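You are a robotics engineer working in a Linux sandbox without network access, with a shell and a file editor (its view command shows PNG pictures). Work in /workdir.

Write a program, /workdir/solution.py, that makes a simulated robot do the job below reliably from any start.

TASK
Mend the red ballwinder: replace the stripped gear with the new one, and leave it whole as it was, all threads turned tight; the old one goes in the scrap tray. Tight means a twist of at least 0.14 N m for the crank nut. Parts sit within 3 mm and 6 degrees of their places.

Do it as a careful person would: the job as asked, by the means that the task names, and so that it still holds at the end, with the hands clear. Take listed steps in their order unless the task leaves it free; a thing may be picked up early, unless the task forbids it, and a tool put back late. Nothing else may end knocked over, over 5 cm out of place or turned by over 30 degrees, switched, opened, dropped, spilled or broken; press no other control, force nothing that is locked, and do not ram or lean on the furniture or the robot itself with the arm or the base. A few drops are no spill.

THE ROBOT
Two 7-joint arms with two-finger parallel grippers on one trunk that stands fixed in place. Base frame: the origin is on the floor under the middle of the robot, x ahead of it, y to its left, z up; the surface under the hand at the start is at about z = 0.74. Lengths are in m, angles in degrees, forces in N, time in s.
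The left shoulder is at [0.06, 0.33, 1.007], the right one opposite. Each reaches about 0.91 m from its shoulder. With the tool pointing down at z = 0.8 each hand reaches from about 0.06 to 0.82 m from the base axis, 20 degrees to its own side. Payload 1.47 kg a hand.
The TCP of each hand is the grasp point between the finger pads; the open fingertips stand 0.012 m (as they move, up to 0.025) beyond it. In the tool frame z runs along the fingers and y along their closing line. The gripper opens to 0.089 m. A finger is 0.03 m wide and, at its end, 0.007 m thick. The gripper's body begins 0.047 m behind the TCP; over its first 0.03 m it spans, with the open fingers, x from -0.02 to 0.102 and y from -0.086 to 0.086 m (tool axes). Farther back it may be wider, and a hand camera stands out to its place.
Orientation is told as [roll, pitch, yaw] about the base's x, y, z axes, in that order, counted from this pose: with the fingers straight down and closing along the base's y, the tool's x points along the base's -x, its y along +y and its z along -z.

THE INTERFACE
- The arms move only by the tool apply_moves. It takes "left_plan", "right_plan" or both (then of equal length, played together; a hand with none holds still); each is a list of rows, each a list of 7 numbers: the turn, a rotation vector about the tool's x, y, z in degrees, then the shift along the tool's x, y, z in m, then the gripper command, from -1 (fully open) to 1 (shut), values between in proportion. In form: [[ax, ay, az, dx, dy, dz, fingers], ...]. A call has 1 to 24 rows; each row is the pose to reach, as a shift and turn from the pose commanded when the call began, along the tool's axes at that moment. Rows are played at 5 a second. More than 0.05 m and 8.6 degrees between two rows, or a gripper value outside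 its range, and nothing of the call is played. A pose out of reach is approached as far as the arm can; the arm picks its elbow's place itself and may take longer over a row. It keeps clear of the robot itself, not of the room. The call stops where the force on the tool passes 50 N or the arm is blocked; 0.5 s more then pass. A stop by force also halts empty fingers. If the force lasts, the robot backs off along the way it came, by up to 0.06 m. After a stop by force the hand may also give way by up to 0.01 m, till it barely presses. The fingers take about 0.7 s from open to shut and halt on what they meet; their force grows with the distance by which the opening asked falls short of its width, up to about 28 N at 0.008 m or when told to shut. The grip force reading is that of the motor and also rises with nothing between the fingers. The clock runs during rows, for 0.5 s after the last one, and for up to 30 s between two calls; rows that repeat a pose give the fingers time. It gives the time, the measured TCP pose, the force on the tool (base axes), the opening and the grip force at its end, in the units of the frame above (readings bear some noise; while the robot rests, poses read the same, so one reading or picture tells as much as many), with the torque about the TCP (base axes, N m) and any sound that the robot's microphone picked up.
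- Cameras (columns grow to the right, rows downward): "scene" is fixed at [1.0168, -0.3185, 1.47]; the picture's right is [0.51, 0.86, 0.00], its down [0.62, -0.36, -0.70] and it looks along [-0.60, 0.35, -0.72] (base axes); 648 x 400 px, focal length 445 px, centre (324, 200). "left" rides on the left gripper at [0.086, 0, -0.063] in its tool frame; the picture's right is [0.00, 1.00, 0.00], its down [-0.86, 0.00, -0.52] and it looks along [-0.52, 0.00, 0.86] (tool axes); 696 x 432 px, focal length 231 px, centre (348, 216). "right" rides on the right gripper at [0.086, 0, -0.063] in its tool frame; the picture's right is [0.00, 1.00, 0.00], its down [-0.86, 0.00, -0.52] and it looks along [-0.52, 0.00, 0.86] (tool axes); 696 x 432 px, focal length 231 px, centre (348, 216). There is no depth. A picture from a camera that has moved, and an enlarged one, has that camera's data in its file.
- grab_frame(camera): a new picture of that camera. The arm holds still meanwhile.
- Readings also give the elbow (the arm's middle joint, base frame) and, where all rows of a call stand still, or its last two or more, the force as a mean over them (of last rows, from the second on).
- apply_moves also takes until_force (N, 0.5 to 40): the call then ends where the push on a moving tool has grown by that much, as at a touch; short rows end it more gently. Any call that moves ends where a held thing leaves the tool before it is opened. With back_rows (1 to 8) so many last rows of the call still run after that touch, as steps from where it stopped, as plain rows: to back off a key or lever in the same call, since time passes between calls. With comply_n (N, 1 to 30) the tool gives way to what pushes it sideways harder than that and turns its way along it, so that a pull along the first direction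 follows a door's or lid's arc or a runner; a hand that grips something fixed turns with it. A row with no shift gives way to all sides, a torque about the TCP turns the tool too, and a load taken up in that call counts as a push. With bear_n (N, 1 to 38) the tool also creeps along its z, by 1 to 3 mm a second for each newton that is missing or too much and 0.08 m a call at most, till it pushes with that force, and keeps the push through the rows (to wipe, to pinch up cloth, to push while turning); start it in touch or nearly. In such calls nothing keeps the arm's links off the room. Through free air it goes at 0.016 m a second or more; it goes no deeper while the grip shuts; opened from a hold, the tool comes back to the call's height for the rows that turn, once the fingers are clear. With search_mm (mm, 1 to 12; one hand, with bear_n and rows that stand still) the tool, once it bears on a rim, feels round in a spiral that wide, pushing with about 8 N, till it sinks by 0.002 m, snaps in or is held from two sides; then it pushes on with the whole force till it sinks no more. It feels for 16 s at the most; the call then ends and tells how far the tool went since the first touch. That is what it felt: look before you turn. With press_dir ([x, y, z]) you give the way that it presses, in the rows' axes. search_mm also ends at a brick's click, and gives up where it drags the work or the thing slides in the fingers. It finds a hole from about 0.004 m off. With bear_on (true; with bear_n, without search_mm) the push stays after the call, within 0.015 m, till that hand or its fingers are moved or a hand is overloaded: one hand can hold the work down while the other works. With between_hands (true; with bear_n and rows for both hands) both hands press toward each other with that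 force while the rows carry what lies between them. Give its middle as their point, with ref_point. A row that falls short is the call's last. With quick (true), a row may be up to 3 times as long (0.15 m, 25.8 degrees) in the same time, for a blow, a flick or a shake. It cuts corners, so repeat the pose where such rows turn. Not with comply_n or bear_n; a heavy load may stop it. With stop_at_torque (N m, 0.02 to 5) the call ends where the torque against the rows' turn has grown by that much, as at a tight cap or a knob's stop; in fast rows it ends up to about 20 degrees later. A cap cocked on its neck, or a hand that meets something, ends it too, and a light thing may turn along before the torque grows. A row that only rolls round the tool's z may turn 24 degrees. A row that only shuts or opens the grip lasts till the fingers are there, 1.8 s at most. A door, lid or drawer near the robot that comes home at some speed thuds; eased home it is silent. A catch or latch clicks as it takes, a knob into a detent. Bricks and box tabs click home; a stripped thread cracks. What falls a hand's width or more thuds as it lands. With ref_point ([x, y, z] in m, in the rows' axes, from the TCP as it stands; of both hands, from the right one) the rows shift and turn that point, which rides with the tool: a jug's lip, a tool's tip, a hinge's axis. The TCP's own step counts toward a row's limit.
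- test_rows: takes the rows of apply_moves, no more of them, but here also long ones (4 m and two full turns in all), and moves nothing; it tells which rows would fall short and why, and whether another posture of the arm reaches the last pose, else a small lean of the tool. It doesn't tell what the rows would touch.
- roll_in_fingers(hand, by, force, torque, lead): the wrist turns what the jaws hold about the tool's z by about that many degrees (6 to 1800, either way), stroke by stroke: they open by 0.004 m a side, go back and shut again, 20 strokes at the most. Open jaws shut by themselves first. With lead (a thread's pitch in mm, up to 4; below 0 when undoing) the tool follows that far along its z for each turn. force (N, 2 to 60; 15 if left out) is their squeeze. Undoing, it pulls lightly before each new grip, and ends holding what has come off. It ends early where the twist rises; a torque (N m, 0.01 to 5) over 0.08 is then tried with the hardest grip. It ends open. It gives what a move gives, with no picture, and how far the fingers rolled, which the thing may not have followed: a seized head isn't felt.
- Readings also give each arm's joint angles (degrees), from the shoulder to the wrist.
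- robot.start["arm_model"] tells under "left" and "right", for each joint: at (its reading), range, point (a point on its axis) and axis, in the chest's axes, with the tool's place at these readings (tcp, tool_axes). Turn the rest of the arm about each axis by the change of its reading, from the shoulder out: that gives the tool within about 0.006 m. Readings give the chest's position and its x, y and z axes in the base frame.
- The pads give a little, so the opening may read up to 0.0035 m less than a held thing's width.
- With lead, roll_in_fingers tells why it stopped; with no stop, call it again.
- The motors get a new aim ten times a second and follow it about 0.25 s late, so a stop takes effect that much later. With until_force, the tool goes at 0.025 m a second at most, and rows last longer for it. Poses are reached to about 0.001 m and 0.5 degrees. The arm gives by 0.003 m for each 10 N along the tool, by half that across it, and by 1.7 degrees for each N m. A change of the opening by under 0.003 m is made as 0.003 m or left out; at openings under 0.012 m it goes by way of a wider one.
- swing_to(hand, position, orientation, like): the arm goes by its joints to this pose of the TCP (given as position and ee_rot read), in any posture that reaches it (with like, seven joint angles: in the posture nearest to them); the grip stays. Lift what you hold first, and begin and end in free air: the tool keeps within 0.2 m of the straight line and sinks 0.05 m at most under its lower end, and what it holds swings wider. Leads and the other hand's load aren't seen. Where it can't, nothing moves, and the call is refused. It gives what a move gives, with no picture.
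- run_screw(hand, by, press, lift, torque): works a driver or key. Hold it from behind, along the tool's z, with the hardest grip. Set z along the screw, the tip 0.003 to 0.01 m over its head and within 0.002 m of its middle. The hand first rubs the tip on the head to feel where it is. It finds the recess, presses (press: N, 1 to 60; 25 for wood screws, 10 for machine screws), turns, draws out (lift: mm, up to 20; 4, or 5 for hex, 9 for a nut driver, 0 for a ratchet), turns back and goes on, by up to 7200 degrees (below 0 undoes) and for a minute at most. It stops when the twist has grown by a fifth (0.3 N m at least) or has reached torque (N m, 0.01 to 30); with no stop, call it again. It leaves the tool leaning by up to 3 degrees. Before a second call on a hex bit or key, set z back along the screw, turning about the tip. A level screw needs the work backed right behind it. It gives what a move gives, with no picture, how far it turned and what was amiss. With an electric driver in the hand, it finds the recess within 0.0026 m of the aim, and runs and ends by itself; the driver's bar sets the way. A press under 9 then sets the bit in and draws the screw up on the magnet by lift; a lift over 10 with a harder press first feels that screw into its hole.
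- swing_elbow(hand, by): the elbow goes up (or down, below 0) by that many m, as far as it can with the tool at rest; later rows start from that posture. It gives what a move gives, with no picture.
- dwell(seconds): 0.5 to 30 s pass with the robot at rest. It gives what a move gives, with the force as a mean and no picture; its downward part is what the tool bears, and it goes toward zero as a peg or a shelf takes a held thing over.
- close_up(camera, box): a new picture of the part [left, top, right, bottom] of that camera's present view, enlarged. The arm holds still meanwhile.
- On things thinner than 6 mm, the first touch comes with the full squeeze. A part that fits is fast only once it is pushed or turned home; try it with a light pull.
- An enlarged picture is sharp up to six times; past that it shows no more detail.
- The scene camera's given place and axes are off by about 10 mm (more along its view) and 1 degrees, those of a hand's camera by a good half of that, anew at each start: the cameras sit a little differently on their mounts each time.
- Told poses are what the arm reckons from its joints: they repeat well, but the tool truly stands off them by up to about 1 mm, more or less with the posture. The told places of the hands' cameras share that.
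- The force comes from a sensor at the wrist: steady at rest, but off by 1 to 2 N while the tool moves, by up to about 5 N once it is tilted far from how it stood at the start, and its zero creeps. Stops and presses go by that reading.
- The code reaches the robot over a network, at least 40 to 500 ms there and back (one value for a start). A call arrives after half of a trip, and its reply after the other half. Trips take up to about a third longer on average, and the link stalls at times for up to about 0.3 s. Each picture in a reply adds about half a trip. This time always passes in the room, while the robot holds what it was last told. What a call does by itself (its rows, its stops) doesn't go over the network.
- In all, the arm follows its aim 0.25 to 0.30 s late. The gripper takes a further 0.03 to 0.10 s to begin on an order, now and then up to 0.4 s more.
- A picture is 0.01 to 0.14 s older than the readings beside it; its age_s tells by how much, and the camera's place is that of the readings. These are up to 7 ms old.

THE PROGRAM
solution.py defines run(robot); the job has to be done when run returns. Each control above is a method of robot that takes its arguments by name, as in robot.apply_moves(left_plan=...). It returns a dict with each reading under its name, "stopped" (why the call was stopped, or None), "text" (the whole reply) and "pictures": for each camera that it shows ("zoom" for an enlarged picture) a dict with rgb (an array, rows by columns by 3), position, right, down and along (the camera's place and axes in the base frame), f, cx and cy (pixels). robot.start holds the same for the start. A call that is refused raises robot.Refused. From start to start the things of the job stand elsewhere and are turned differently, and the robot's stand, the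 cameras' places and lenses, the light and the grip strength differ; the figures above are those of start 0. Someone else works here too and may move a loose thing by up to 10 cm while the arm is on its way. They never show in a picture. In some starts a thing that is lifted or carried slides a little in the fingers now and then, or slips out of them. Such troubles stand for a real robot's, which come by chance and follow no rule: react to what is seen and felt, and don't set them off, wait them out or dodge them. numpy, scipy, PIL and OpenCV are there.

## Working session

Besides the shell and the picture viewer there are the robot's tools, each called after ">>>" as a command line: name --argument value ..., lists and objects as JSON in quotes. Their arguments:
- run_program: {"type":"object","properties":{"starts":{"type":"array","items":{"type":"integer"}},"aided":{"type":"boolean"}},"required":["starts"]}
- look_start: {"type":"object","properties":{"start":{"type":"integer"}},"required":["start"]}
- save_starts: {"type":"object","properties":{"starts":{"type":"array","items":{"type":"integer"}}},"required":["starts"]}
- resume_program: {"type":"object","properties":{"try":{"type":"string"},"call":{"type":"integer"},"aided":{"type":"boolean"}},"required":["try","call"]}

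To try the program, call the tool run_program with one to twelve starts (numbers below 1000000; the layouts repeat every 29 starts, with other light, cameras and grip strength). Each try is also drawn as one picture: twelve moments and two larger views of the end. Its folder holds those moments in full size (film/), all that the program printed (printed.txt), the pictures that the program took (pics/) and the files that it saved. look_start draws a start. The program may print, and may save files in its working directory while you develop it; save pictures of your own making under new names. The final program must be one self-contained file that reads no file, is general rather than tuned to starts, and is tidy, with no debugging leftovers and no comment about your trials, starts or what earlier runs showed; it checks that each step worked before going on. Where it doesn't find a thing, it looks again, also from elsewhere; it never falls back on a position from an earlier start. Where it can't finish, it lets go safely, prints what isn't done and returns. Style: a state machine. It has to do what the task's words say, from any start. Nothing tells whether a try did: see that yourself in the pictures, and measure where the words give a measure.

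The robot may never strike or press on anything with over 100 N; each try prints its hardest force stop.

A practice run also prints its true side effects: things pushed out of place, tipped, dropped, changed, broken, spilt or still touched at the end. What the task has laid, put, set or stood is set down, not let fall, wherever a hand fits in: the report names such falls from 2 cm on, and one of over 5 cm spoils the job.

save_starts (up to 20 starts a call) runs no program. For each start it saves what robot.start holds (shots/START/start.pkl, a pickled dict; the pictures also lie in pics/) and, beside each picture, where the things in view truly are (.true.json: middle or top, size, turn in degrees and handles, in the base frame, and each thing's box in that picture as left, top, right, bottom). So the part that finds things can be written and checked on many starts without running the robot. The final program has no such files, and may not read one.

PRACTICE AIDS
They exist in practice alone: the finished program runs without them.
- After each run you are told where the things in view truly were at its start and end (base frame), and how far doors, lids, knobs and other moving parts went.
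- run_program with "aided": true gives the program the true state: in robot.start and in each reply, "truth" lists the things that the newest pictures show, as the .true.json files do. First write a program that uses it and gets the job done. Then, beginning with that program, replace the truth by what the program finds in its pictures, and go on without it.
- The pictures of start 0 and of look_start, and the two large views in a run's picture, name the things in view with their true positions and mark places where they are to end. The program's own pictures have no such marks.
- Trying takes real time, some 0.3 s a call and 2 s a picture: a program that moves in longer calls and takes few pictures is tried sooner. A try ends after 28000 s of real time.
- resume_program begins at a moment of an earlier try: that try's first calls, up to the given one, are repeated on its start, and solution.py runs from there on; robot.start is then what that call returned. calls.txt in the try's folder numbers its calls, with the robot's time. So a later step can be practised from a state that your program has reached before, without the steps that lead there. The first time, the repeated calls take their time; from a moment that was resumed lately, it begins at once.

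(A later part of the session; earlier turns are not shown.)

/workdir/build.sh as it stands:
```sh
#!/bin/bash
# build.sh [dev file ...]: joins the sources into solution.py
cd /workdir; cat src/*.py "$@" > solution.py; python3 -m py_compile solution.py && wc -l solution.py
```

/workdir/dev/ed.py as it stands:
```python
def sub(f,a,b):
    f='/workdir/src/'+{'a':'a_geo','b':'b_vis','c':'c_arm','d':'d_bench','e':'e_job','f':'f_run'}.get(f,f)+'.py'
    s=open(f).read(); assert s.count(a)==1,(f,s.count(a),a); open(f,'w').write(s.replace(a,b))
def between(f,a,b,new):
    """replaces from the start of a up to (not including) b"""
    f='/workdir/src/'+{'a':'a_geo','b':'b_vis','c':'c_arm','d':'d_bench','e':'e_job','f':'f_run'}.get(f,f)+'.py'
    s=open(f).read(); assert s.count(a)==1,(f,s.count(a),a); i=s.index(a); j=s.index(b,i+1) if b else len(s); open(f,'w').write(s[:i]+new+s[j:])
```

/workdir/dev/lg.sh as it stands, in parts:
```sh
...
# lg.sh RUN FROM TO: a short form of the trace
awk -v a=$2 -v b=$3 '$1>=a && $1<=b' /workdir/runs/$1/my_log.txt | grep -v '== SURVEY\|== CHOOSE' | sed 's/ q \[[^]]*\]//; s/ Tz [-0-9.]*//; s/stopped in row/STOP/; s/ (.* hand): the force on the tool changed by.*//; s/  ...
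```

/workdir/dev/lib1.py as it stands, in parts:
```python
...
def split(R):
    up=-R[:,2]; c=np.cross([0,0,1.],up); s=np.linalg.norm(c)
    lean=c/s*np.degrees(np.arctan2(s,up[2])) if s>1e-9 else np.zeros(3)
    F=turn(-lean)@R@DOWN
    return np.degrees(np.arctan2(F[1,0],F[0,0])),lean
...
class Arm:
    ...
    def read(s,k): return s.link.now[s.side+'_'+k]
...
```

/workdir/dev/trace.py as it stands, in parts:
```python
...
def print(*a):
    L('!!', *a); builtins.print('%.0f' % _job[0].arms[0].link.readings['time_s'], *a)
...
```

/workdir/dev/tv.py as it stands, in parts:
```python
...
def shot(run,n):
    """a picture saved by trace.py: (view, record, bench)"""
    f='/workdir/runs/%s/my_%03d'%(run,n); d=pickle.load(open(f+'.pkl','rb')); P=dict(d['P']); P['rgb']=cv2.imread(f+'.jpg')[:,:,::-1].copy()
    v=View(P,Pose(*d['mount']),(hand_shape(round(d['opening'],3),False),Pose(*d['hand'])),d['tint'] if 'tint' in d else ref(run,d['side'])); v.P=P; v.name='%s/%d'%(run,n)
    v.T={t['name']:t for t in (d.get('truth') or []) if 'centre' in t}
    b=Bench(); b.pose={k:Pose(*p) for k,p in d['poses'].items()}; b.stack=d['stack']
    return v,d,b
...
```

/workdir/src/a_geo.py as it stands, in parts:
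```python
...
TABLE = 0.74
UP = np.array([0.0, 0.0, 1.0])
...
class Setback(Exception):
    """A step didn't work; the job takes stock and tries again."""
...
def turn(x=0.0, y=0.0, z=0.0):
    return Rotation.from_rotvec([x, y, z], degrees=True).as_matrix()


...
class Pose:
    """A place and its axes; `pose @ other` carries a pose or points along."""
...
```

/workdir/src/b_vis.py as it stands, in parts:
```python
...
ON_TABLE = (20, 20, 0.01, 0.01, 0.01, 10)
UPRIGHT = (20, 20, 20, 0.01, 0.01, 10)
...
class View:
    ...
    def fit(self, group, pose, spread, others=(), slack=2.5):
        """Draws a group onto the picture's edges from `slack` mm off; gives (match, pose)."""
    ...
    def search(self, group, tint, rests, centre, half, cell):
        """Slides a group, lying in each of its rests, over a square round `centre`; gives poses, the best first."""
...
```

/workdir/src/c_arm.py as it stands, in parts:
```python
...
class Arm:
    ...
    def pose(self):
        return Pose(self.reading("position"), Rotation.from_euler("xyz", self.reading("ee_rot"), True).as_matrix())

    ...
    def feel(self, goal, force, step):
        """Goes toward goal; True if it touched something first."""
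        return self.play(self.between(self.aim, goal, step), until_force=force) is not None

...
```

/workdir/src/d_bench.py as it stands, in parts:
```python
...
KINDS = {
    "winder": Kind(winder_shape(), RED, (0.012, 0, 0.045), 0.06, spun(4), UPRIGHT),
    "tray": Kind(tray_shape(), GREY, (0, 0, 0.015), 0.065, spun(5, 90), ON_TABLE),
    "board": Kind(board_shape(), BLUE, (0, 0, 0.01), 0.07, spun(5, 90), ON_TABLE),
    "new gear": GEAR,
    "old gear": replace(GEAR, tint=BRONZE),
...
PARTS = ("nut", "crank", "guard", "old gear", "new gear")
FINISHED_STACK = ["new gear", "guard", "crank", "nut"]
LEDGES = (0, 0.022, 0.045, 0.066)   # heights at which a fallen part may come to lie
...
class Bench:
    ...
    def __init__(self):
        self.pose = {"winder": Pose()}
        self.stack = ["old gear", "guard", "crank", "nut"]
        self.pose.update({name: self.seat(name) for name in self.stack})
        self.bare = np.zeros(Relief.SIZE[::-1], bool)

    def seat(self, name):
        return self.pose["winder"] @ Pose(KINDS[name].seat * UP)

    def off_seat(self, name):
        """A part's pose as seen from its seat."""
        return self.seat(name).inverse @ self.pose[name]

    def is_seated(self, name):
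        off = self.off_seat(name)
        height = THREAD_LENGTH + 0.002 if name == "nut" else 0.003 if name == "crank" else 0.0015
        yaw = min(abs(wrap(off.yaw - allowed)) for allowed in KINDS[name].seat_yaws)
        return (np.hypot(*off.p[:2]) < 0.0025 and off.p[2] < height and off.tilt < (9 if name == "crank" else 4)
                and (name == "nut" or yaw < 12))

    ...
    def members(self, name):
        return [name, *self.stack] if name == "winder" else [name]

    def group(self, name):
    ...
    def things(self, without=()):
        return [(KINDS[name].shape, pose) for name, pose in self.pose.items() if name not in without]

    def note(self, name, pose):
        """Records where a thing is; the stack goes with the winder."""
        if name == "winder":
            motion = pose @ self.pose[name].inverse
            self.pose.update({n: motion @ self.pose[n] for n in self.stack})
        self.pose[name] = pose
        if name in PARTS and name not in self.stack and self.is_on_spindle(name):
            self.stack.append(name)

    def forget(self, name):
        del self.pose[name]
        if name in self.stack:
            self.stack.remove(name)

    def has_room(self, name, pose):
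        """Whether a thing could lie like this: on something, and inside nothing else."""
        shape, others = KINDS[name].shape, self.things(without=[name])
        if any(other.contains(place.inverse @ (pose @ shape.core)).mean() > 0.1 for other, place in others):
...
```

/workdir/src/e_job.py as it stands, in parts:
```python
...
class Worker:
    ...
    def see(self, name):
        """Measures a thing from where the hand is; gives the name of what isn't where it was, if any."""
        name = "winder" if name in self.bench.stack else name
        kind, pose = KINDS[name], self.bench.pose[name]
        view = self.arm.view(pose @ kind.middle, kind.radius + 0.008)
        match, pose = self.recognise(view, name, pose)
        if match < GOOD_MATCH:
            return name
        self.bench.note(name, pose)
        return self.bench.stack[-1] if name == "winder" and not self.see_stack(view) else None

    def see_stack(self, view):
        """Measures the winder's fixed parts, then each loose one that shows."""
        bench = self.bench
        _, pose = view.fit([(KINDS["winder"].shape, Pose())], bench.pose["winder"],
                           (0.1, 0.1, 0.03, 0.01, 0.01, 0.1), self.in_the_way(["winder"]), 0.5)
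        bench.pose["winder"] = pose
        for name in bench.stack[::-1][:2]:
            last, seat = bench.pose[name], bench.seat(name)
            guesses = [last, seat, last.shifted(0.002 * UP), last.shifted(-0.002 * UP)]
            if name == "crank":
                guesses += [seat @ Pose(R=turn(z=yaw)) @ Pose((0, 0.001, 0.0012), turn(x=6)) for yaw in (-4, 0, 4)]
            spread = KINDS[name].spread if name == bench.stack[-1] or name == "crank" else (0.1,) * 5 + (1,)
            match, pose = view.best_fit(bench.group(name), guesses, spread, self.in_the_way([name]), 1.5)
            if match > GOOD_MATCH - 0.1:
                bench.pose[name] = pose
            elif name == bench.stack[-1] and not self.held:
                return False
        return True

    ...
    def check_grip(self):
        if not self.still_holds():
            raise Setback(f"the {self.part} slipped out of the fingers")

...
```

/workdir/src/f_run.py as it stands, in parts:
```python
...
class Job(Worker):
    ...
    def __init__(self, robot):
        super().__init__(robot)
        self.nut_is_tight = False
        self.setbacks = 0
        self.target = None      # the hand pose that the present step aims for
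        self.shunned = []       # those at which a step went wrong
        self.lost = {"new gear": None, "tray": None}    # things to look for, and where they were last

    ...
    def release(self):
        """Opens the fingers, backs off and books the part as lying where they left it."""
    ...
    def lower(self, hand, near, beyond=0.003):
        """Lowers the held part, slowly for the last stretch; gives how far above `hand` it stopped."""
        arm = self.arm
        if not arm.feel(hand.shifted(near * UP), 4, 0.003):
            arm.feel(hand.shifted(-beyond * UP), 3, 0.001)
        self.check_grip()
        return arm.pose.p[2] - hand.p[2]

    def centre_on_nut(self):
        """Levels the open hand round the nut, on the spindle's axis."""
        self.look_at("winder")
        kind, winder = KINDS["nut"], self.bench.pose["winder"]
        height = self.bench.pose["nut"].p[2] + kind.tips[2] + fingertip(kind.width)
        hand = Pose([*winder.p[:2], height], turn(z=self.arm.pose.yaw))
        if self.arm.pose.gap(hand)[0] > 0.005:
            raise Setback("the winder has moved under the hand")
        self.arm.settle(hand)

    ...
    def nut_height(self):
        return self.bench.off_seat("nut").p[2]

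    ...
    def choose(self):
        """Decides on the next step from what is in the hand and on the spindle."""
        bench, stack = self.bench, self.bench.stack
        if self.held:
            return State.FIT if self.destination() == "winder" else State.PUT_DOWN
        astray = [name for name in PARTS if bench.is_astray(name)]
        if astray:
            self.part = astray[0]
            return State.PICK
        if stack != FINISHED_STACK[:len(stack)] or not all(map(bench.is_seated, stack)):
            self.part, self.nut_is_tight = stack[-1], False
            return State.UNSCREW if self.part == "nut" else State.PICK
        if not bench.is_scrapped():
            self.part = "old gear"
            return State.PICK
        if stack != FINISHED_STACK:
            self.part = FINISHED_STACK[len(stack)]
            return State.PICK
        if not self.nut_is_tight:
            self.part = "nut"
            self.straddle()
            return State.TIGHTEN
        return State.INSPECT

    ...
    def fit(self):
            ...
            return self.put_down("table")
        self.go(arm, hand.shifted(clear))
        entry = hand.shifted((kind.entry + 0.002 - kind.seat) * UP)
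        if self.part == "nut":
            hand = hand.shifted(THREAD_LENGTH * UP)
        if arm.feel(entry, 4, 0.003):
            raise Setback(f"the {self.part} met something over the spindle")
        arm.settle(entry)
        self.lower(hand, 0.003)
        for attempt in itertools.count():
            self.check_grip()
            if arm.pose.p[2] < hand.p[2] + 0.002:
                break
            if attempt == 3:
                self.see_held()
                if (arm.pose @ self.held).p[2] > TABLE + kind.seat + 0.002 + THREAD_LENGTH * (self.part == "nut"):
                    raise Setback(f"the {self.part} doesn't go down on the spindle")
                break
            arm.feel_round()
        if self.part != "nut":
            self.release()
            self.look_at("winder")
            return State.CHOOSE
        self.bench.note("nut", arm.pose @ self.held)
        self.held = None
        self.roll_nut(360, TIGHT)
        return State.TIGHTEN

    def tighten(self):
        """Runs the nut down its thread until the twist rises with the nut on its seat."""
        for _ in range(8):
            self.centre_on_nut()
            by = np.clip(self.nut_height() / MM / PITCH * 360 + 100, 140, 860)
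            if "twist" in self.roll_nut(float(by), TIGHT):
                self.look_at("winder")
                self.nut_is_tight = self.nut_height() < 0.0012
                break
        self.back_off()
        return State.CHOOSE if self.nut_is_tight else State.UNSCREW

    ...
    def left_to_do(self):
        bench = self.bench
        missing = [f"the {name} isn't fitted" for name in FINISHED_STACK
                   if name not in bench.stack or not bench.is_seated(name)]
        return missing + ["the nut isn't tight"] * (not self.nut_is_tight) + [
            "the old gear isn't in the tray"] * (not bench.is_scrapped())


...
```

View /tmp/m.png

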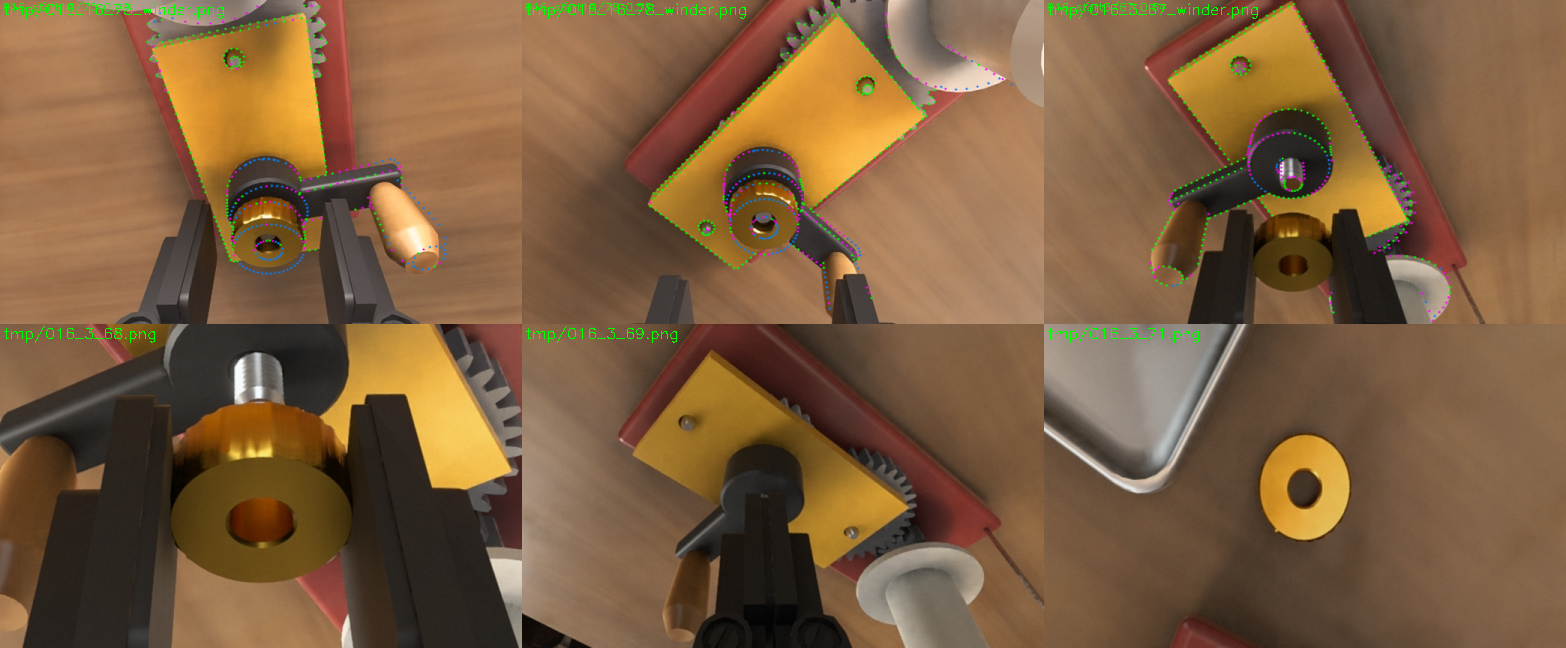

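```bash
cd /workdir && for r in 016_start3 016_start16 012_start16 012_start20 011_start0 011_start8; do echo $r; grep -B9 -A9 "'by': 360" runs/$r/my_log.txt | grep -v 'pic\|fit \|==\|recognise\|crank' | sed 's/ q \[[^]]*\]//; s/   */ /g; s/stopped in row/STOP/; s/ (.* hand): the force on the tool changed by.*//; s/until_force/uf/; s/lean//' | cut -c1-150; done; grep -h -B12 "come off" runs/01[26]_*/my_log.txt | grep 'come off\|stack\|   nut' | sed 's/ q \[[^]]*\]//; s/   */ /g; s/ yaw.*rolled//; s/{.*}//; s/ yaw.*//; s/| str.*//' | paste - - - | head -14
```

```text
016_start3
 608.5 apply r 6 [569.0 80.7 852.7] yaw -107.2  (0.1 0.4) w 25.2 F [-0.3, -0.2, -0.4] Tz -0.020 
 608.5 held True nut [0.4 -0.1 -30.5] yaw 30.0  (0.3 0.1)
 610.0 apply r 3 [569.6 80.3 852.8] yaw -107.2  (0.1 0.4) w 25.2 F [-0.2, -0.2, -0.4] Tz -0.010 
 611.1 apply r 2 {'uf': 4} [569.5 80.1 847.6] yaw -107.2  (0.1 0.4) w 25.2 F [-0.5, -0.4, -0.4] Tz -0.010 
 611.9 apply r 1 [569.5 80.1 847.6] yaw -107.2  (0.1 0.4) w 25.2 F [-0.3, -0.1, -0.2] Tz -0.010 
 612.7 apply r 1 {'uf': 4} [569.6 80.1 845.0] yaw -107.2  (0.1 0.4) w 25.2 F [-0.3, -0.2, -0.3] Tz -0.010 
 614.5 apply r 7 {'uf': 3} [569.5 79.9 843.5] yaw -107.2 
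 634.8 roll_ r 0 {'by': 360, 'force': 22, 'lead': 1.25, 'torque': 0.22} [569.8 81.1 841.1] yaw -127.2  (-0.2 0.1) w 0.0 F [-0.4, 0.0, 0.2] Tz -0.020 f
 634.8 stack False [568.9 80.1 741.3] yaw -76.9  (0.0 0.0)
 634.8 nut [0.6 -0.0 6.4] yaw -0.0  (-0.1 0.1) True
 634.8 !! TIGHTEN: the nut isn't where it was
--
 670.8 guard [0.5 -0.6 -1.3] yaw -0.2  (0.1 0.2) True
 674.2 apply l 6 [568.8 80.4 851.9] yaw -106.9  (-0.1 0.2) w 25.5 F [-0.8, 0.4, -1.5] Tz -0.010 
 674.2 held True nut [-0.1 -0.1 -29.5] yaw 104.9  (0.1 -0.0)
 675.8 apply l 3 [568.8 80.3 851.9] yaw -106.9  (-0.1 0.2) w 25.5 F [-0.8, 0.3, -1.5] Tz -0.010 
 676.8 apply l 2 {'uf': 4} [568.8 80.4 846.4] yaw -106.9  (-0.1 0.2) w 25.5 F [-0.8, 0.3, -1.2] Tz -0.010 
 677.6 apply l 1 {'uf': 4} [568.8 80.2 844.0] yaw -106.9  (-0.1 0.2) w 25.5 F [-0.8, 0.2, -1.5] Tz -0.010 
 679.5 apply l 7 {'uf': 3} [569.2 79.8 839.8] yaw -106.9 
 698.4 roll_ l 0 {'by': 360, 'force': 22, 'lead': 1.25, 'torque': 0.22} [569.0 78.8 838.0] yaw 73.4  (0.5 0.4) w 38.4 F [-0.9, 0.3, -0.9] Tz -0.010 fi
 698.4 stack True [569.4 80.7 741.5] yaw -76.8  (0.0 0.0)
 698.4 nut [1.2 -0.4 4.8] yaw 74.9  (-0.1 0.3) True
 701.2 apply l 1 [569.6 79.8 839.3] yaw 73.4  (0.5 0.4) w 38.4 F [-0.9, 0.3, -0.9] Tz -0.020 
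016_start16
 670.2 held True nut [0.4 0.2 -30.1] yaw 75.0  (-0.3 -0.2)
 672.2 apply r 3 [608.7 68.6 850.2] yaw -93.5  (0.3 -0.4) w 26.0 F [0.0, -0.3, -0.1] Tz 0.010 
 673.4 apply r 2 {'uf': 4} [609.0 68.4 845.3] yaw -93.5  (0.3 -0.3) w 26.0 F [0.3, -0.3, -0.1] Tz 0.000 
 674.4 apply r 1 [610.1 67.8 845.2] yaw -93.5  (0.3 -0.4) w 26.0 F [0.3, -0.3, -0.1] Tz 0.000 
 675.5 apply r 1 [609.0 68.3 845.1] yaw -93.5  (0.3 -0.4) w 26.0 F [0.1, -0.3, -0.2] Tz 0.010 
 676.5 apply r 1 {'uf': 4} [609.1 68.3 842.8] yaw -93.5  (0.3 -0.4) w 26.0 F [0.1, -0.2, -0.3] Tz 0.020 
 678.3 apply r 7 {'uf': 3} [609.5 68.3 840.4] yaw -93.5 
 698.3 roll_ r 0 {'by': 360, 'force': 22, 'lead': 1.25, 'torque': 0.22} [609.5 68.1 840.0] yaw 86.3  (0.3 -0.7) w 38.8 F [-0.1, -0.5, 0.4] Tz 0.000 fi
 698.3 stack True [609.6 67.7 739.9] yaw -3.5  (-0.0 -0.0)
 698.3 nut [-0.1 -0.1 6.2] yaw -14.9  (-0.3 -0.1) True
 701.5 apply r 1 [609.7 67.8 838.6] yaw 86.2  (-0.1 -0.1) w 38.8 F [0.3, -0.4, 0.2] Tz 0.000 
012_start16
 656.9 apply r 6 [609.4 67.2 849.8] yaw 161.8  (0.4 0.7) w 25.2 F [-0.1, -0.4, -0.3] Tz 0.020 
 656.9 held nut [0.3 -0.3 -29.1] yaw 90.0  (0.3 0.7)
 658.6 apply r 1 [610.3 67.2 850.0] yaw 161.9  (0.4 0.7) w 25.2 F [0.1, -0.3, -0.3] Tz 0.010 
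 659.9 apply r 2 {'uf': 4} [610.7 66.9 844.4] yaw 161.8  (0.4 0.7) w 25.2 F [0.1, -0.3, 0.0] Tz 0.020 
 661.0 apply r 1 [610.7 67.0 844.8] yaw 161.8  (0.4 0.7) w 25.2 F [0.0, -0.4, -0.1] Tz 0.020 
 662.0 apply r 1 {'uf': 4} [610.6 67.0 842.1] yaw 161.8  (0.4 0.7) w 25.2 F [0.1, -0.3, 0.1] Tz 0.010 
 663.8 apply r 7 {'uf': 3} [610.2 67.1 839.4] yaw 161.8 
 692.4 roll_ r 0 {'by': 360, 'force': 22, 'lead': 1.25, 'torque': 0.22} [609.5 67.0 838.9] yaw 161.4  (0.9 0.8) w 38.4 F [0.1, -0.4, 0.3] Tz 0.010 fin
 692.4 stack True [609.6 67.8 739.9] yaw -3.4  (-0.0 -0.0)
 692.4 nut [-0.5 0.0 5.6] yaw -104.8  (-0.2 0.4) True
012_start20
 644.7 apply r 1 [516.4 -44.1 845.1] yaw -24.1  (-0.7 -0.6) w 25.3 F [-0.1, 0.2, 0.0] Tz 0.000 
 645.5 apply r 1 [516.3 -44.1 845.9] yaw -24.1  (-0.7 -0.6) w 25.3 F [0.1, 0.4, 0.0] Tz 0.010 
 646.2 apply r 1 [516.3 -42.5 846.1] yaw -24.1  (-0.7 -0.6) w 25.3 F [-0.1, 0.3, -0.1] Tz 0.000 
 647.0 apply r 1 [516.0 -44.1 845.8] yaw -24.1  (-0.7 -0.6) w 25.3 F [0.2, 0.2, -0.1] Tz 0.000 
 647.8 apply r 1 [516.1 -44.2 845.6] yaw -24.1  (-0.7 -0.6) w 25.3 F [0.1, 0.3, -0.2] Tz 0.000 
 648.6 apply r 1 [516.1 -42.3 845.4] yaw -24.1  (-0.7 -0.6) w 25.3 F [0.2, 0.1, 0.1] Tz 0.000 
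 649.3 apply r 1 [515.9 -44.0 844.9] yaw -24.1  (-0.7 -0.5) w 25.3 F [-0.2, 0.2, 0.0] Tz 0.000 
 650.1 apply r 1 {'uf': 4} [516.0 -44.1 843.0] yaw -24.1  (-0.7 -0.4) w 25.3 F [0.2, 0.3, 0.1] Tz 0.000 
 651.8 apply r 7 {'uf': 3} [516.2 -43.9 839.7] yaw -24.1 
 670.7 roll_ r 0 {'by': 360, 'force': 22, 'lead': 1.25, 'torque': 0.22} [516.2 -44.0 838.4] yaw 155.6  (-0.7 -0.3) w 38.4 F [0.0, 0.3, 0.4] Tz 0.000 f
 670.7 stack True [515.8 -43.9 740.1] yaw 80.3  (-0.0 0.0)
 670.7 nut [0.2 0.6 5.7] yaw -89.6  (0.3 -0.1) True
011_start0
011_start8
 235.9 stack True [546.4 -81.8 740.0]	 235.9 nut [-0.7 -0.1 5.1]	 287.1 roll_ l 0  [546.5 -81.3 845.3]: -640.0 
 175.6 nut [-0.1 -0.7 2.1]	 249.1 stack True [689.0 105.3 740.4]	 249.1 nut [-1.0 0.1 3.9]
 319.8 roll_ l 0  [688.5 104.4 845.0]: -695.0 	 260.4 stack True [662.1 10.8 741.0]	 260.4 nut [-1.1 -0.4 3.6]
 308.8 roll_ l 0  [661.9 10.3 845.2]: -640.0 	 296.9 stack True [668.3 -14.1 739.9]	 296.9 nut [-0.7 -0.1 4.8]
 348.8 roll_ r 0  [667.8 -14.1 844.5]: -620.0 	 276.6 stack True [609.5 67.3 739.7]	 276.6 nut [1.0 0.6 4.0]
 345.4 roll_ r 0  [609.8 67.0 843.8]: -720.0 	 229.0 stack True [517.1 -44.1 740.1]	 229.0 nut [0.1 -0.8 5.0]
 275.4 roll_ r 0  [515.9 -43.8 844.2]: -590.0 	 244.7 stack True [583.6 -114.7 739.9]	 244.7 nut [0.1 0.6 5.0]
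 297.6 roll_ l 0  [583.7 -114.2 845.4]: -620.0 	 344.5 stack True [569.4 23.6 739.6]	 344.5 nut [-0.5 -0.2 6.8]
 357.1 roll_ l 0  [570.6 23.8 844.2]: -110.0 	 254.8 stack True [566.9 0.9 740.3]	 254.8 nut [-0.1 0.7 4.9]
 301.7 roll_ r 0  [567.0 0.0 845.0]: -570.0 	 242.1 stack True [568.8 79.2 740.1]	 242.1 nut [0.1 0.5 4.9]
 309.9 roll_ r 0  [568.6 79.2 844.1]: -639.0 	 257.7 stack True [683.0 -89.2 739.8]	 257.7 nut [-0.7 0.3 5.0]
 308.8 roll_ r 0  [683.3 -89.6 844.1]: -620.0 	 276.5 stack True [608.8 68.3 740.5]	 276.5 nut [0.0 -0.1 5.3]
 332.1 roll_ l 0  [608.5 68.0 845.5]: -650.0 	 183.7 stack True [568.9 79.0 740.0]	 183.7 nut [-0.1 -0.1 2.7]
 250.9 stack True [569.0 78.9 740.4]	 250.9 nut [0.1 -0.3 5.5]	 294.6 roll_ r 0  [568.3 78.3 844.9]: -570.0 
```

```bash
cd /workdir && cat > dev/t25.py <<'E'
exec(open('/workdir/dev/tv.py').read())
import collections,re
out=[]
for run in sorted(glob.glob('/workdir/runs/01[26]_*')):
    run=run.split('/')[-1]; R=collections.defaultdict(list)
    for l in open('/workdir/runs/%s/my_log.txt'%run):
        if ' pic ' in l: n=int(l.split()[2])
        m=re.search(r' stack True \[(.*?)\] yaw (\S+)',l)
        if not m: continue
        v,d,b=shot(run,n); got=Pose(np.array(m[1].split(),float)/1000,turn(z=float(m[2]))); b.note('winder',got)
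        held=[(KINDS[d['part']].shape,Pose(*d['hand'])@Pose(*d['held']))] if d['held'] else []
        steady=[x for x in b.stack if x not in('nut','crank')]
        g=[(KINDS['winder'].shape,Pose())]+[(KINDS[x].shape,Pose(KINDS[x].seat*UP,turn(z=b.off_seat(x).yaw*(x!='guard')))) for x in steady]
        o=b.things(['winder']+steady)+held
        m1,p1=v.fit(g,got,UPRIGHT,o); m2,p2=v.fit(g,Pose([*got.p[:2],TABLE],got.R),ON_TABLE,o)
        b.note('winder',p2); m3,p3=v.fit(g[:1],p2,(.1,.1,.01,.01,.01,.1),o+[(s,p2@q) for s,q in g[1:]],.5)
        R[d['side']].append([*got.p*1000,*p1.p*1000,*p2.p*1000,*p3.p*1000,m1,m2,len(b.stack)])
    for s,r in R.items():
        r=np.array(r)
        if len(r)<5: continue
        dev=lambda a:np.sqrt((np.diff(a,axis=0)**2).sum(1).clip(0,9).mean()/2)
        print(run[:3],run[9:],s[0],len(r),'xy scatter logged %.2f upright %.2f table %.2f alone %.2f'%tuple(dev(r[:,k:k+2]) for k in (0,3,6,9)),'z %.2f+-%.2f'%(r[:,5].mean(),r[:,5].std()),'min match',r[:,12:14].min(0).round(2))
E
python3 dev/t25.py
```

```text
012 0 l 7 xy scatter logged 0.15 upright 0.25 table 0.21 alone 0.21 z 740.15+-0.21 min match [0.71 0.7 ]
012 1 l 8 xy scatter logged 0.81 upright 0.83 table 0.83 alone 0.83 z 739.78+-0.18 min match [0.73 0.72]
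012 10 l 11 xy scatter logged 0.21 upright 0.17 table 0.17 alone 0.16 z 740.23+-0.14 min match [0.72 0.68]
012 12 r 5 xy scatter logged 0.28 upright 0.29 table 0.31 alone 0.33 z 739.90+-0.09 min match [0.78 0.77]
012 16 r 18 xy scatter logged 0.24 upright 0.26 table 0.31 alone 0.29 z 739.76+-0.41 min match [0.62 0.59]
012 20 r 23 xy scatter logged 0.28 upright 0.29 table 0.35 alone 0.36 z 740.02+-0.23 min match [0.77 0.77]
012 20 l 11 xy scatter logged 0.26 upright 0.31 table 0.35 alone 0.32 z 740.11+-0.13 min match [0.75 0.74]
012 25 l 8 xy scatter logged 0.24 upright 0.21 table 0.23 alone 0.22 z 739.78+-0.18 min match [0.73 0.71]
012 27 l 8 xy scatter logged 0.46 upright 0.42 table 0.38 alone 0.36 z 739.63+-0.28 min match [0.7  0.62]
012 28 r 8 xy scatter logged 0.35 upright 0.33 table 0.28 alone 0.27 z 739.94+-0.24 min match [0.71 0.7 ]
012 3 r 26 xy scatter logged 0.20 upright 0.19 table 0.19 alone 0.19 z 739.81+-0.08 min match [0.75 0.74]
012 8 r 7 xy scatter logged 0.12 upright 0.09 table 0.06 alone 0.07 z 740.09+-0.12 min match [0.7  0.69]
016 16 l 7 xy scatter logged 0.36 upright 0.22 table 0.29 alone 0.28 z 740.21+-0.16 min match [0.74 0.74]
016 16 r 14 xy scatter logged 0.25 upright 0.31 table 0.29 alone 0.26 z 739.83+-0.21 min match [0.68 0.68]
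016 3 r 14 xy scatter logged 0.40 upright 0.38 table 0.31 alone 0.26 z 740.02+-0.31 min match [0.55 0.55]
016 3 l 8 xy scatter logged 0.44 upright 0.27 table 0.33 alone 0.33 z 740.19+-0.17 min match [0.63 0.63]
```

```bash
cd /workdir && python3 - <<'E'
exec(open('dev/ed.py').read())
sub('d','''        self.pose.update({name: self.seat(name) for name in self.stack})
''','''        self.pose.update({name: self.seat(name) for name in self.stack})
        self.nut_is_tight = True
''')
sub('d','''        return [name, *self.stack] if name == "winder" else [name]
''','''        """A thing and the parts that sit firmly on it."""
        firm = [part for part in self.stack if self.nut_is_tight or part not in WOBBLY]
        return [name, *firm] if name == "winder" else [name]
''')
sub('d','''            self.stack.append(name)

    def forget(self, name):
        del self.pose[name]
        if name in self.stack:
            self.stack.remove(name)
''','''            self.stack.append(name)
        if name in self.stack and name not in WOBBLY and self.is_seated(name):
            self.pose[name] = self.seat(name) @ Pose(R=turn(z=self.off_seat(name).yaw * (name != "guard")))

    def forget(self, name):
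        del self.pose[name]
        if name in self.stack:
            self.stack.remove(name)
            self.nut_is_tight = False
''')
sub('d','''FINISHED_STACK = [''','''WOBBLY = ("nut", "crank")
FINISHED_STACK = [''')
sub('e','''                bench.pose[name] = pose
            elif''','''                bench.note(name, pose)
            elif''')
sub('f','''        self.nut_is_tight = False
        self.setbacks''','''        self.setbacks''')
sub('f','self.part, self.nut_is_tight = stack[-1], False','self.part, bench.nut_is_tight = stack[-1], False')
sub('f','if not self.nut_is_tight:','if not bench.nut_is_tight:')
sub('f','self.nut_is_tight = self.nut_height()','self.bench.nut_is_tight = self.nut_height()')
sub('f','if self.nut_is_tight else','if self.bench.nut_is_tight else')
sub('f','(not self.nut_is_tight)','(not bench.nut_is_tight)')
between('f','''        self.lower(hand, 0.003)
        for attempt''','''        if self.part != "nut":
            self.release()''','''        self.lower(hand, 0.003)
        self.work_down((hand @ self.held).p[2] + (0.0012 if self.part == "nut" else 0.002))
''')
sub('f','''    def centre_on_nut(self):''','''    def work_down(self, height):
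        """Feels the held part past the spindle's edges until it is below this height."""
        def is_down():
            self.check_grip()
            return (self.arm.pose @ self.held).p[2] < height

        for remedy in [self.arm.feel_round] * 3 + [self.see_held]:
            if not is_down():
                remedy()
        if not is_down():
            raise Setback(f"the {self.part} doesn't go down on the spindle")

    def centre_on_nut(self):''')
E
./build.sh dev/trace.py; python3 dev/t13.py | tail -3
```

```text
1804 solution.pyTraceback (most recent call last):
  File "/workdir/dev/t13.py", line 36, in <module>
    if j.choose() is State.INSPECT: break
       ~~~~~~~~^^
  File "src", line 1583, in choose
  File "src", line 1449, in straddle
  File "src", line 1039, in go
  File "src", line 1057, in travel
  File "src", line 661, in move
  File "src", line 648, in play
  File "src", line 555, in call
AttributeError: 'Fake' object has no attribute 'apply_moves'
```

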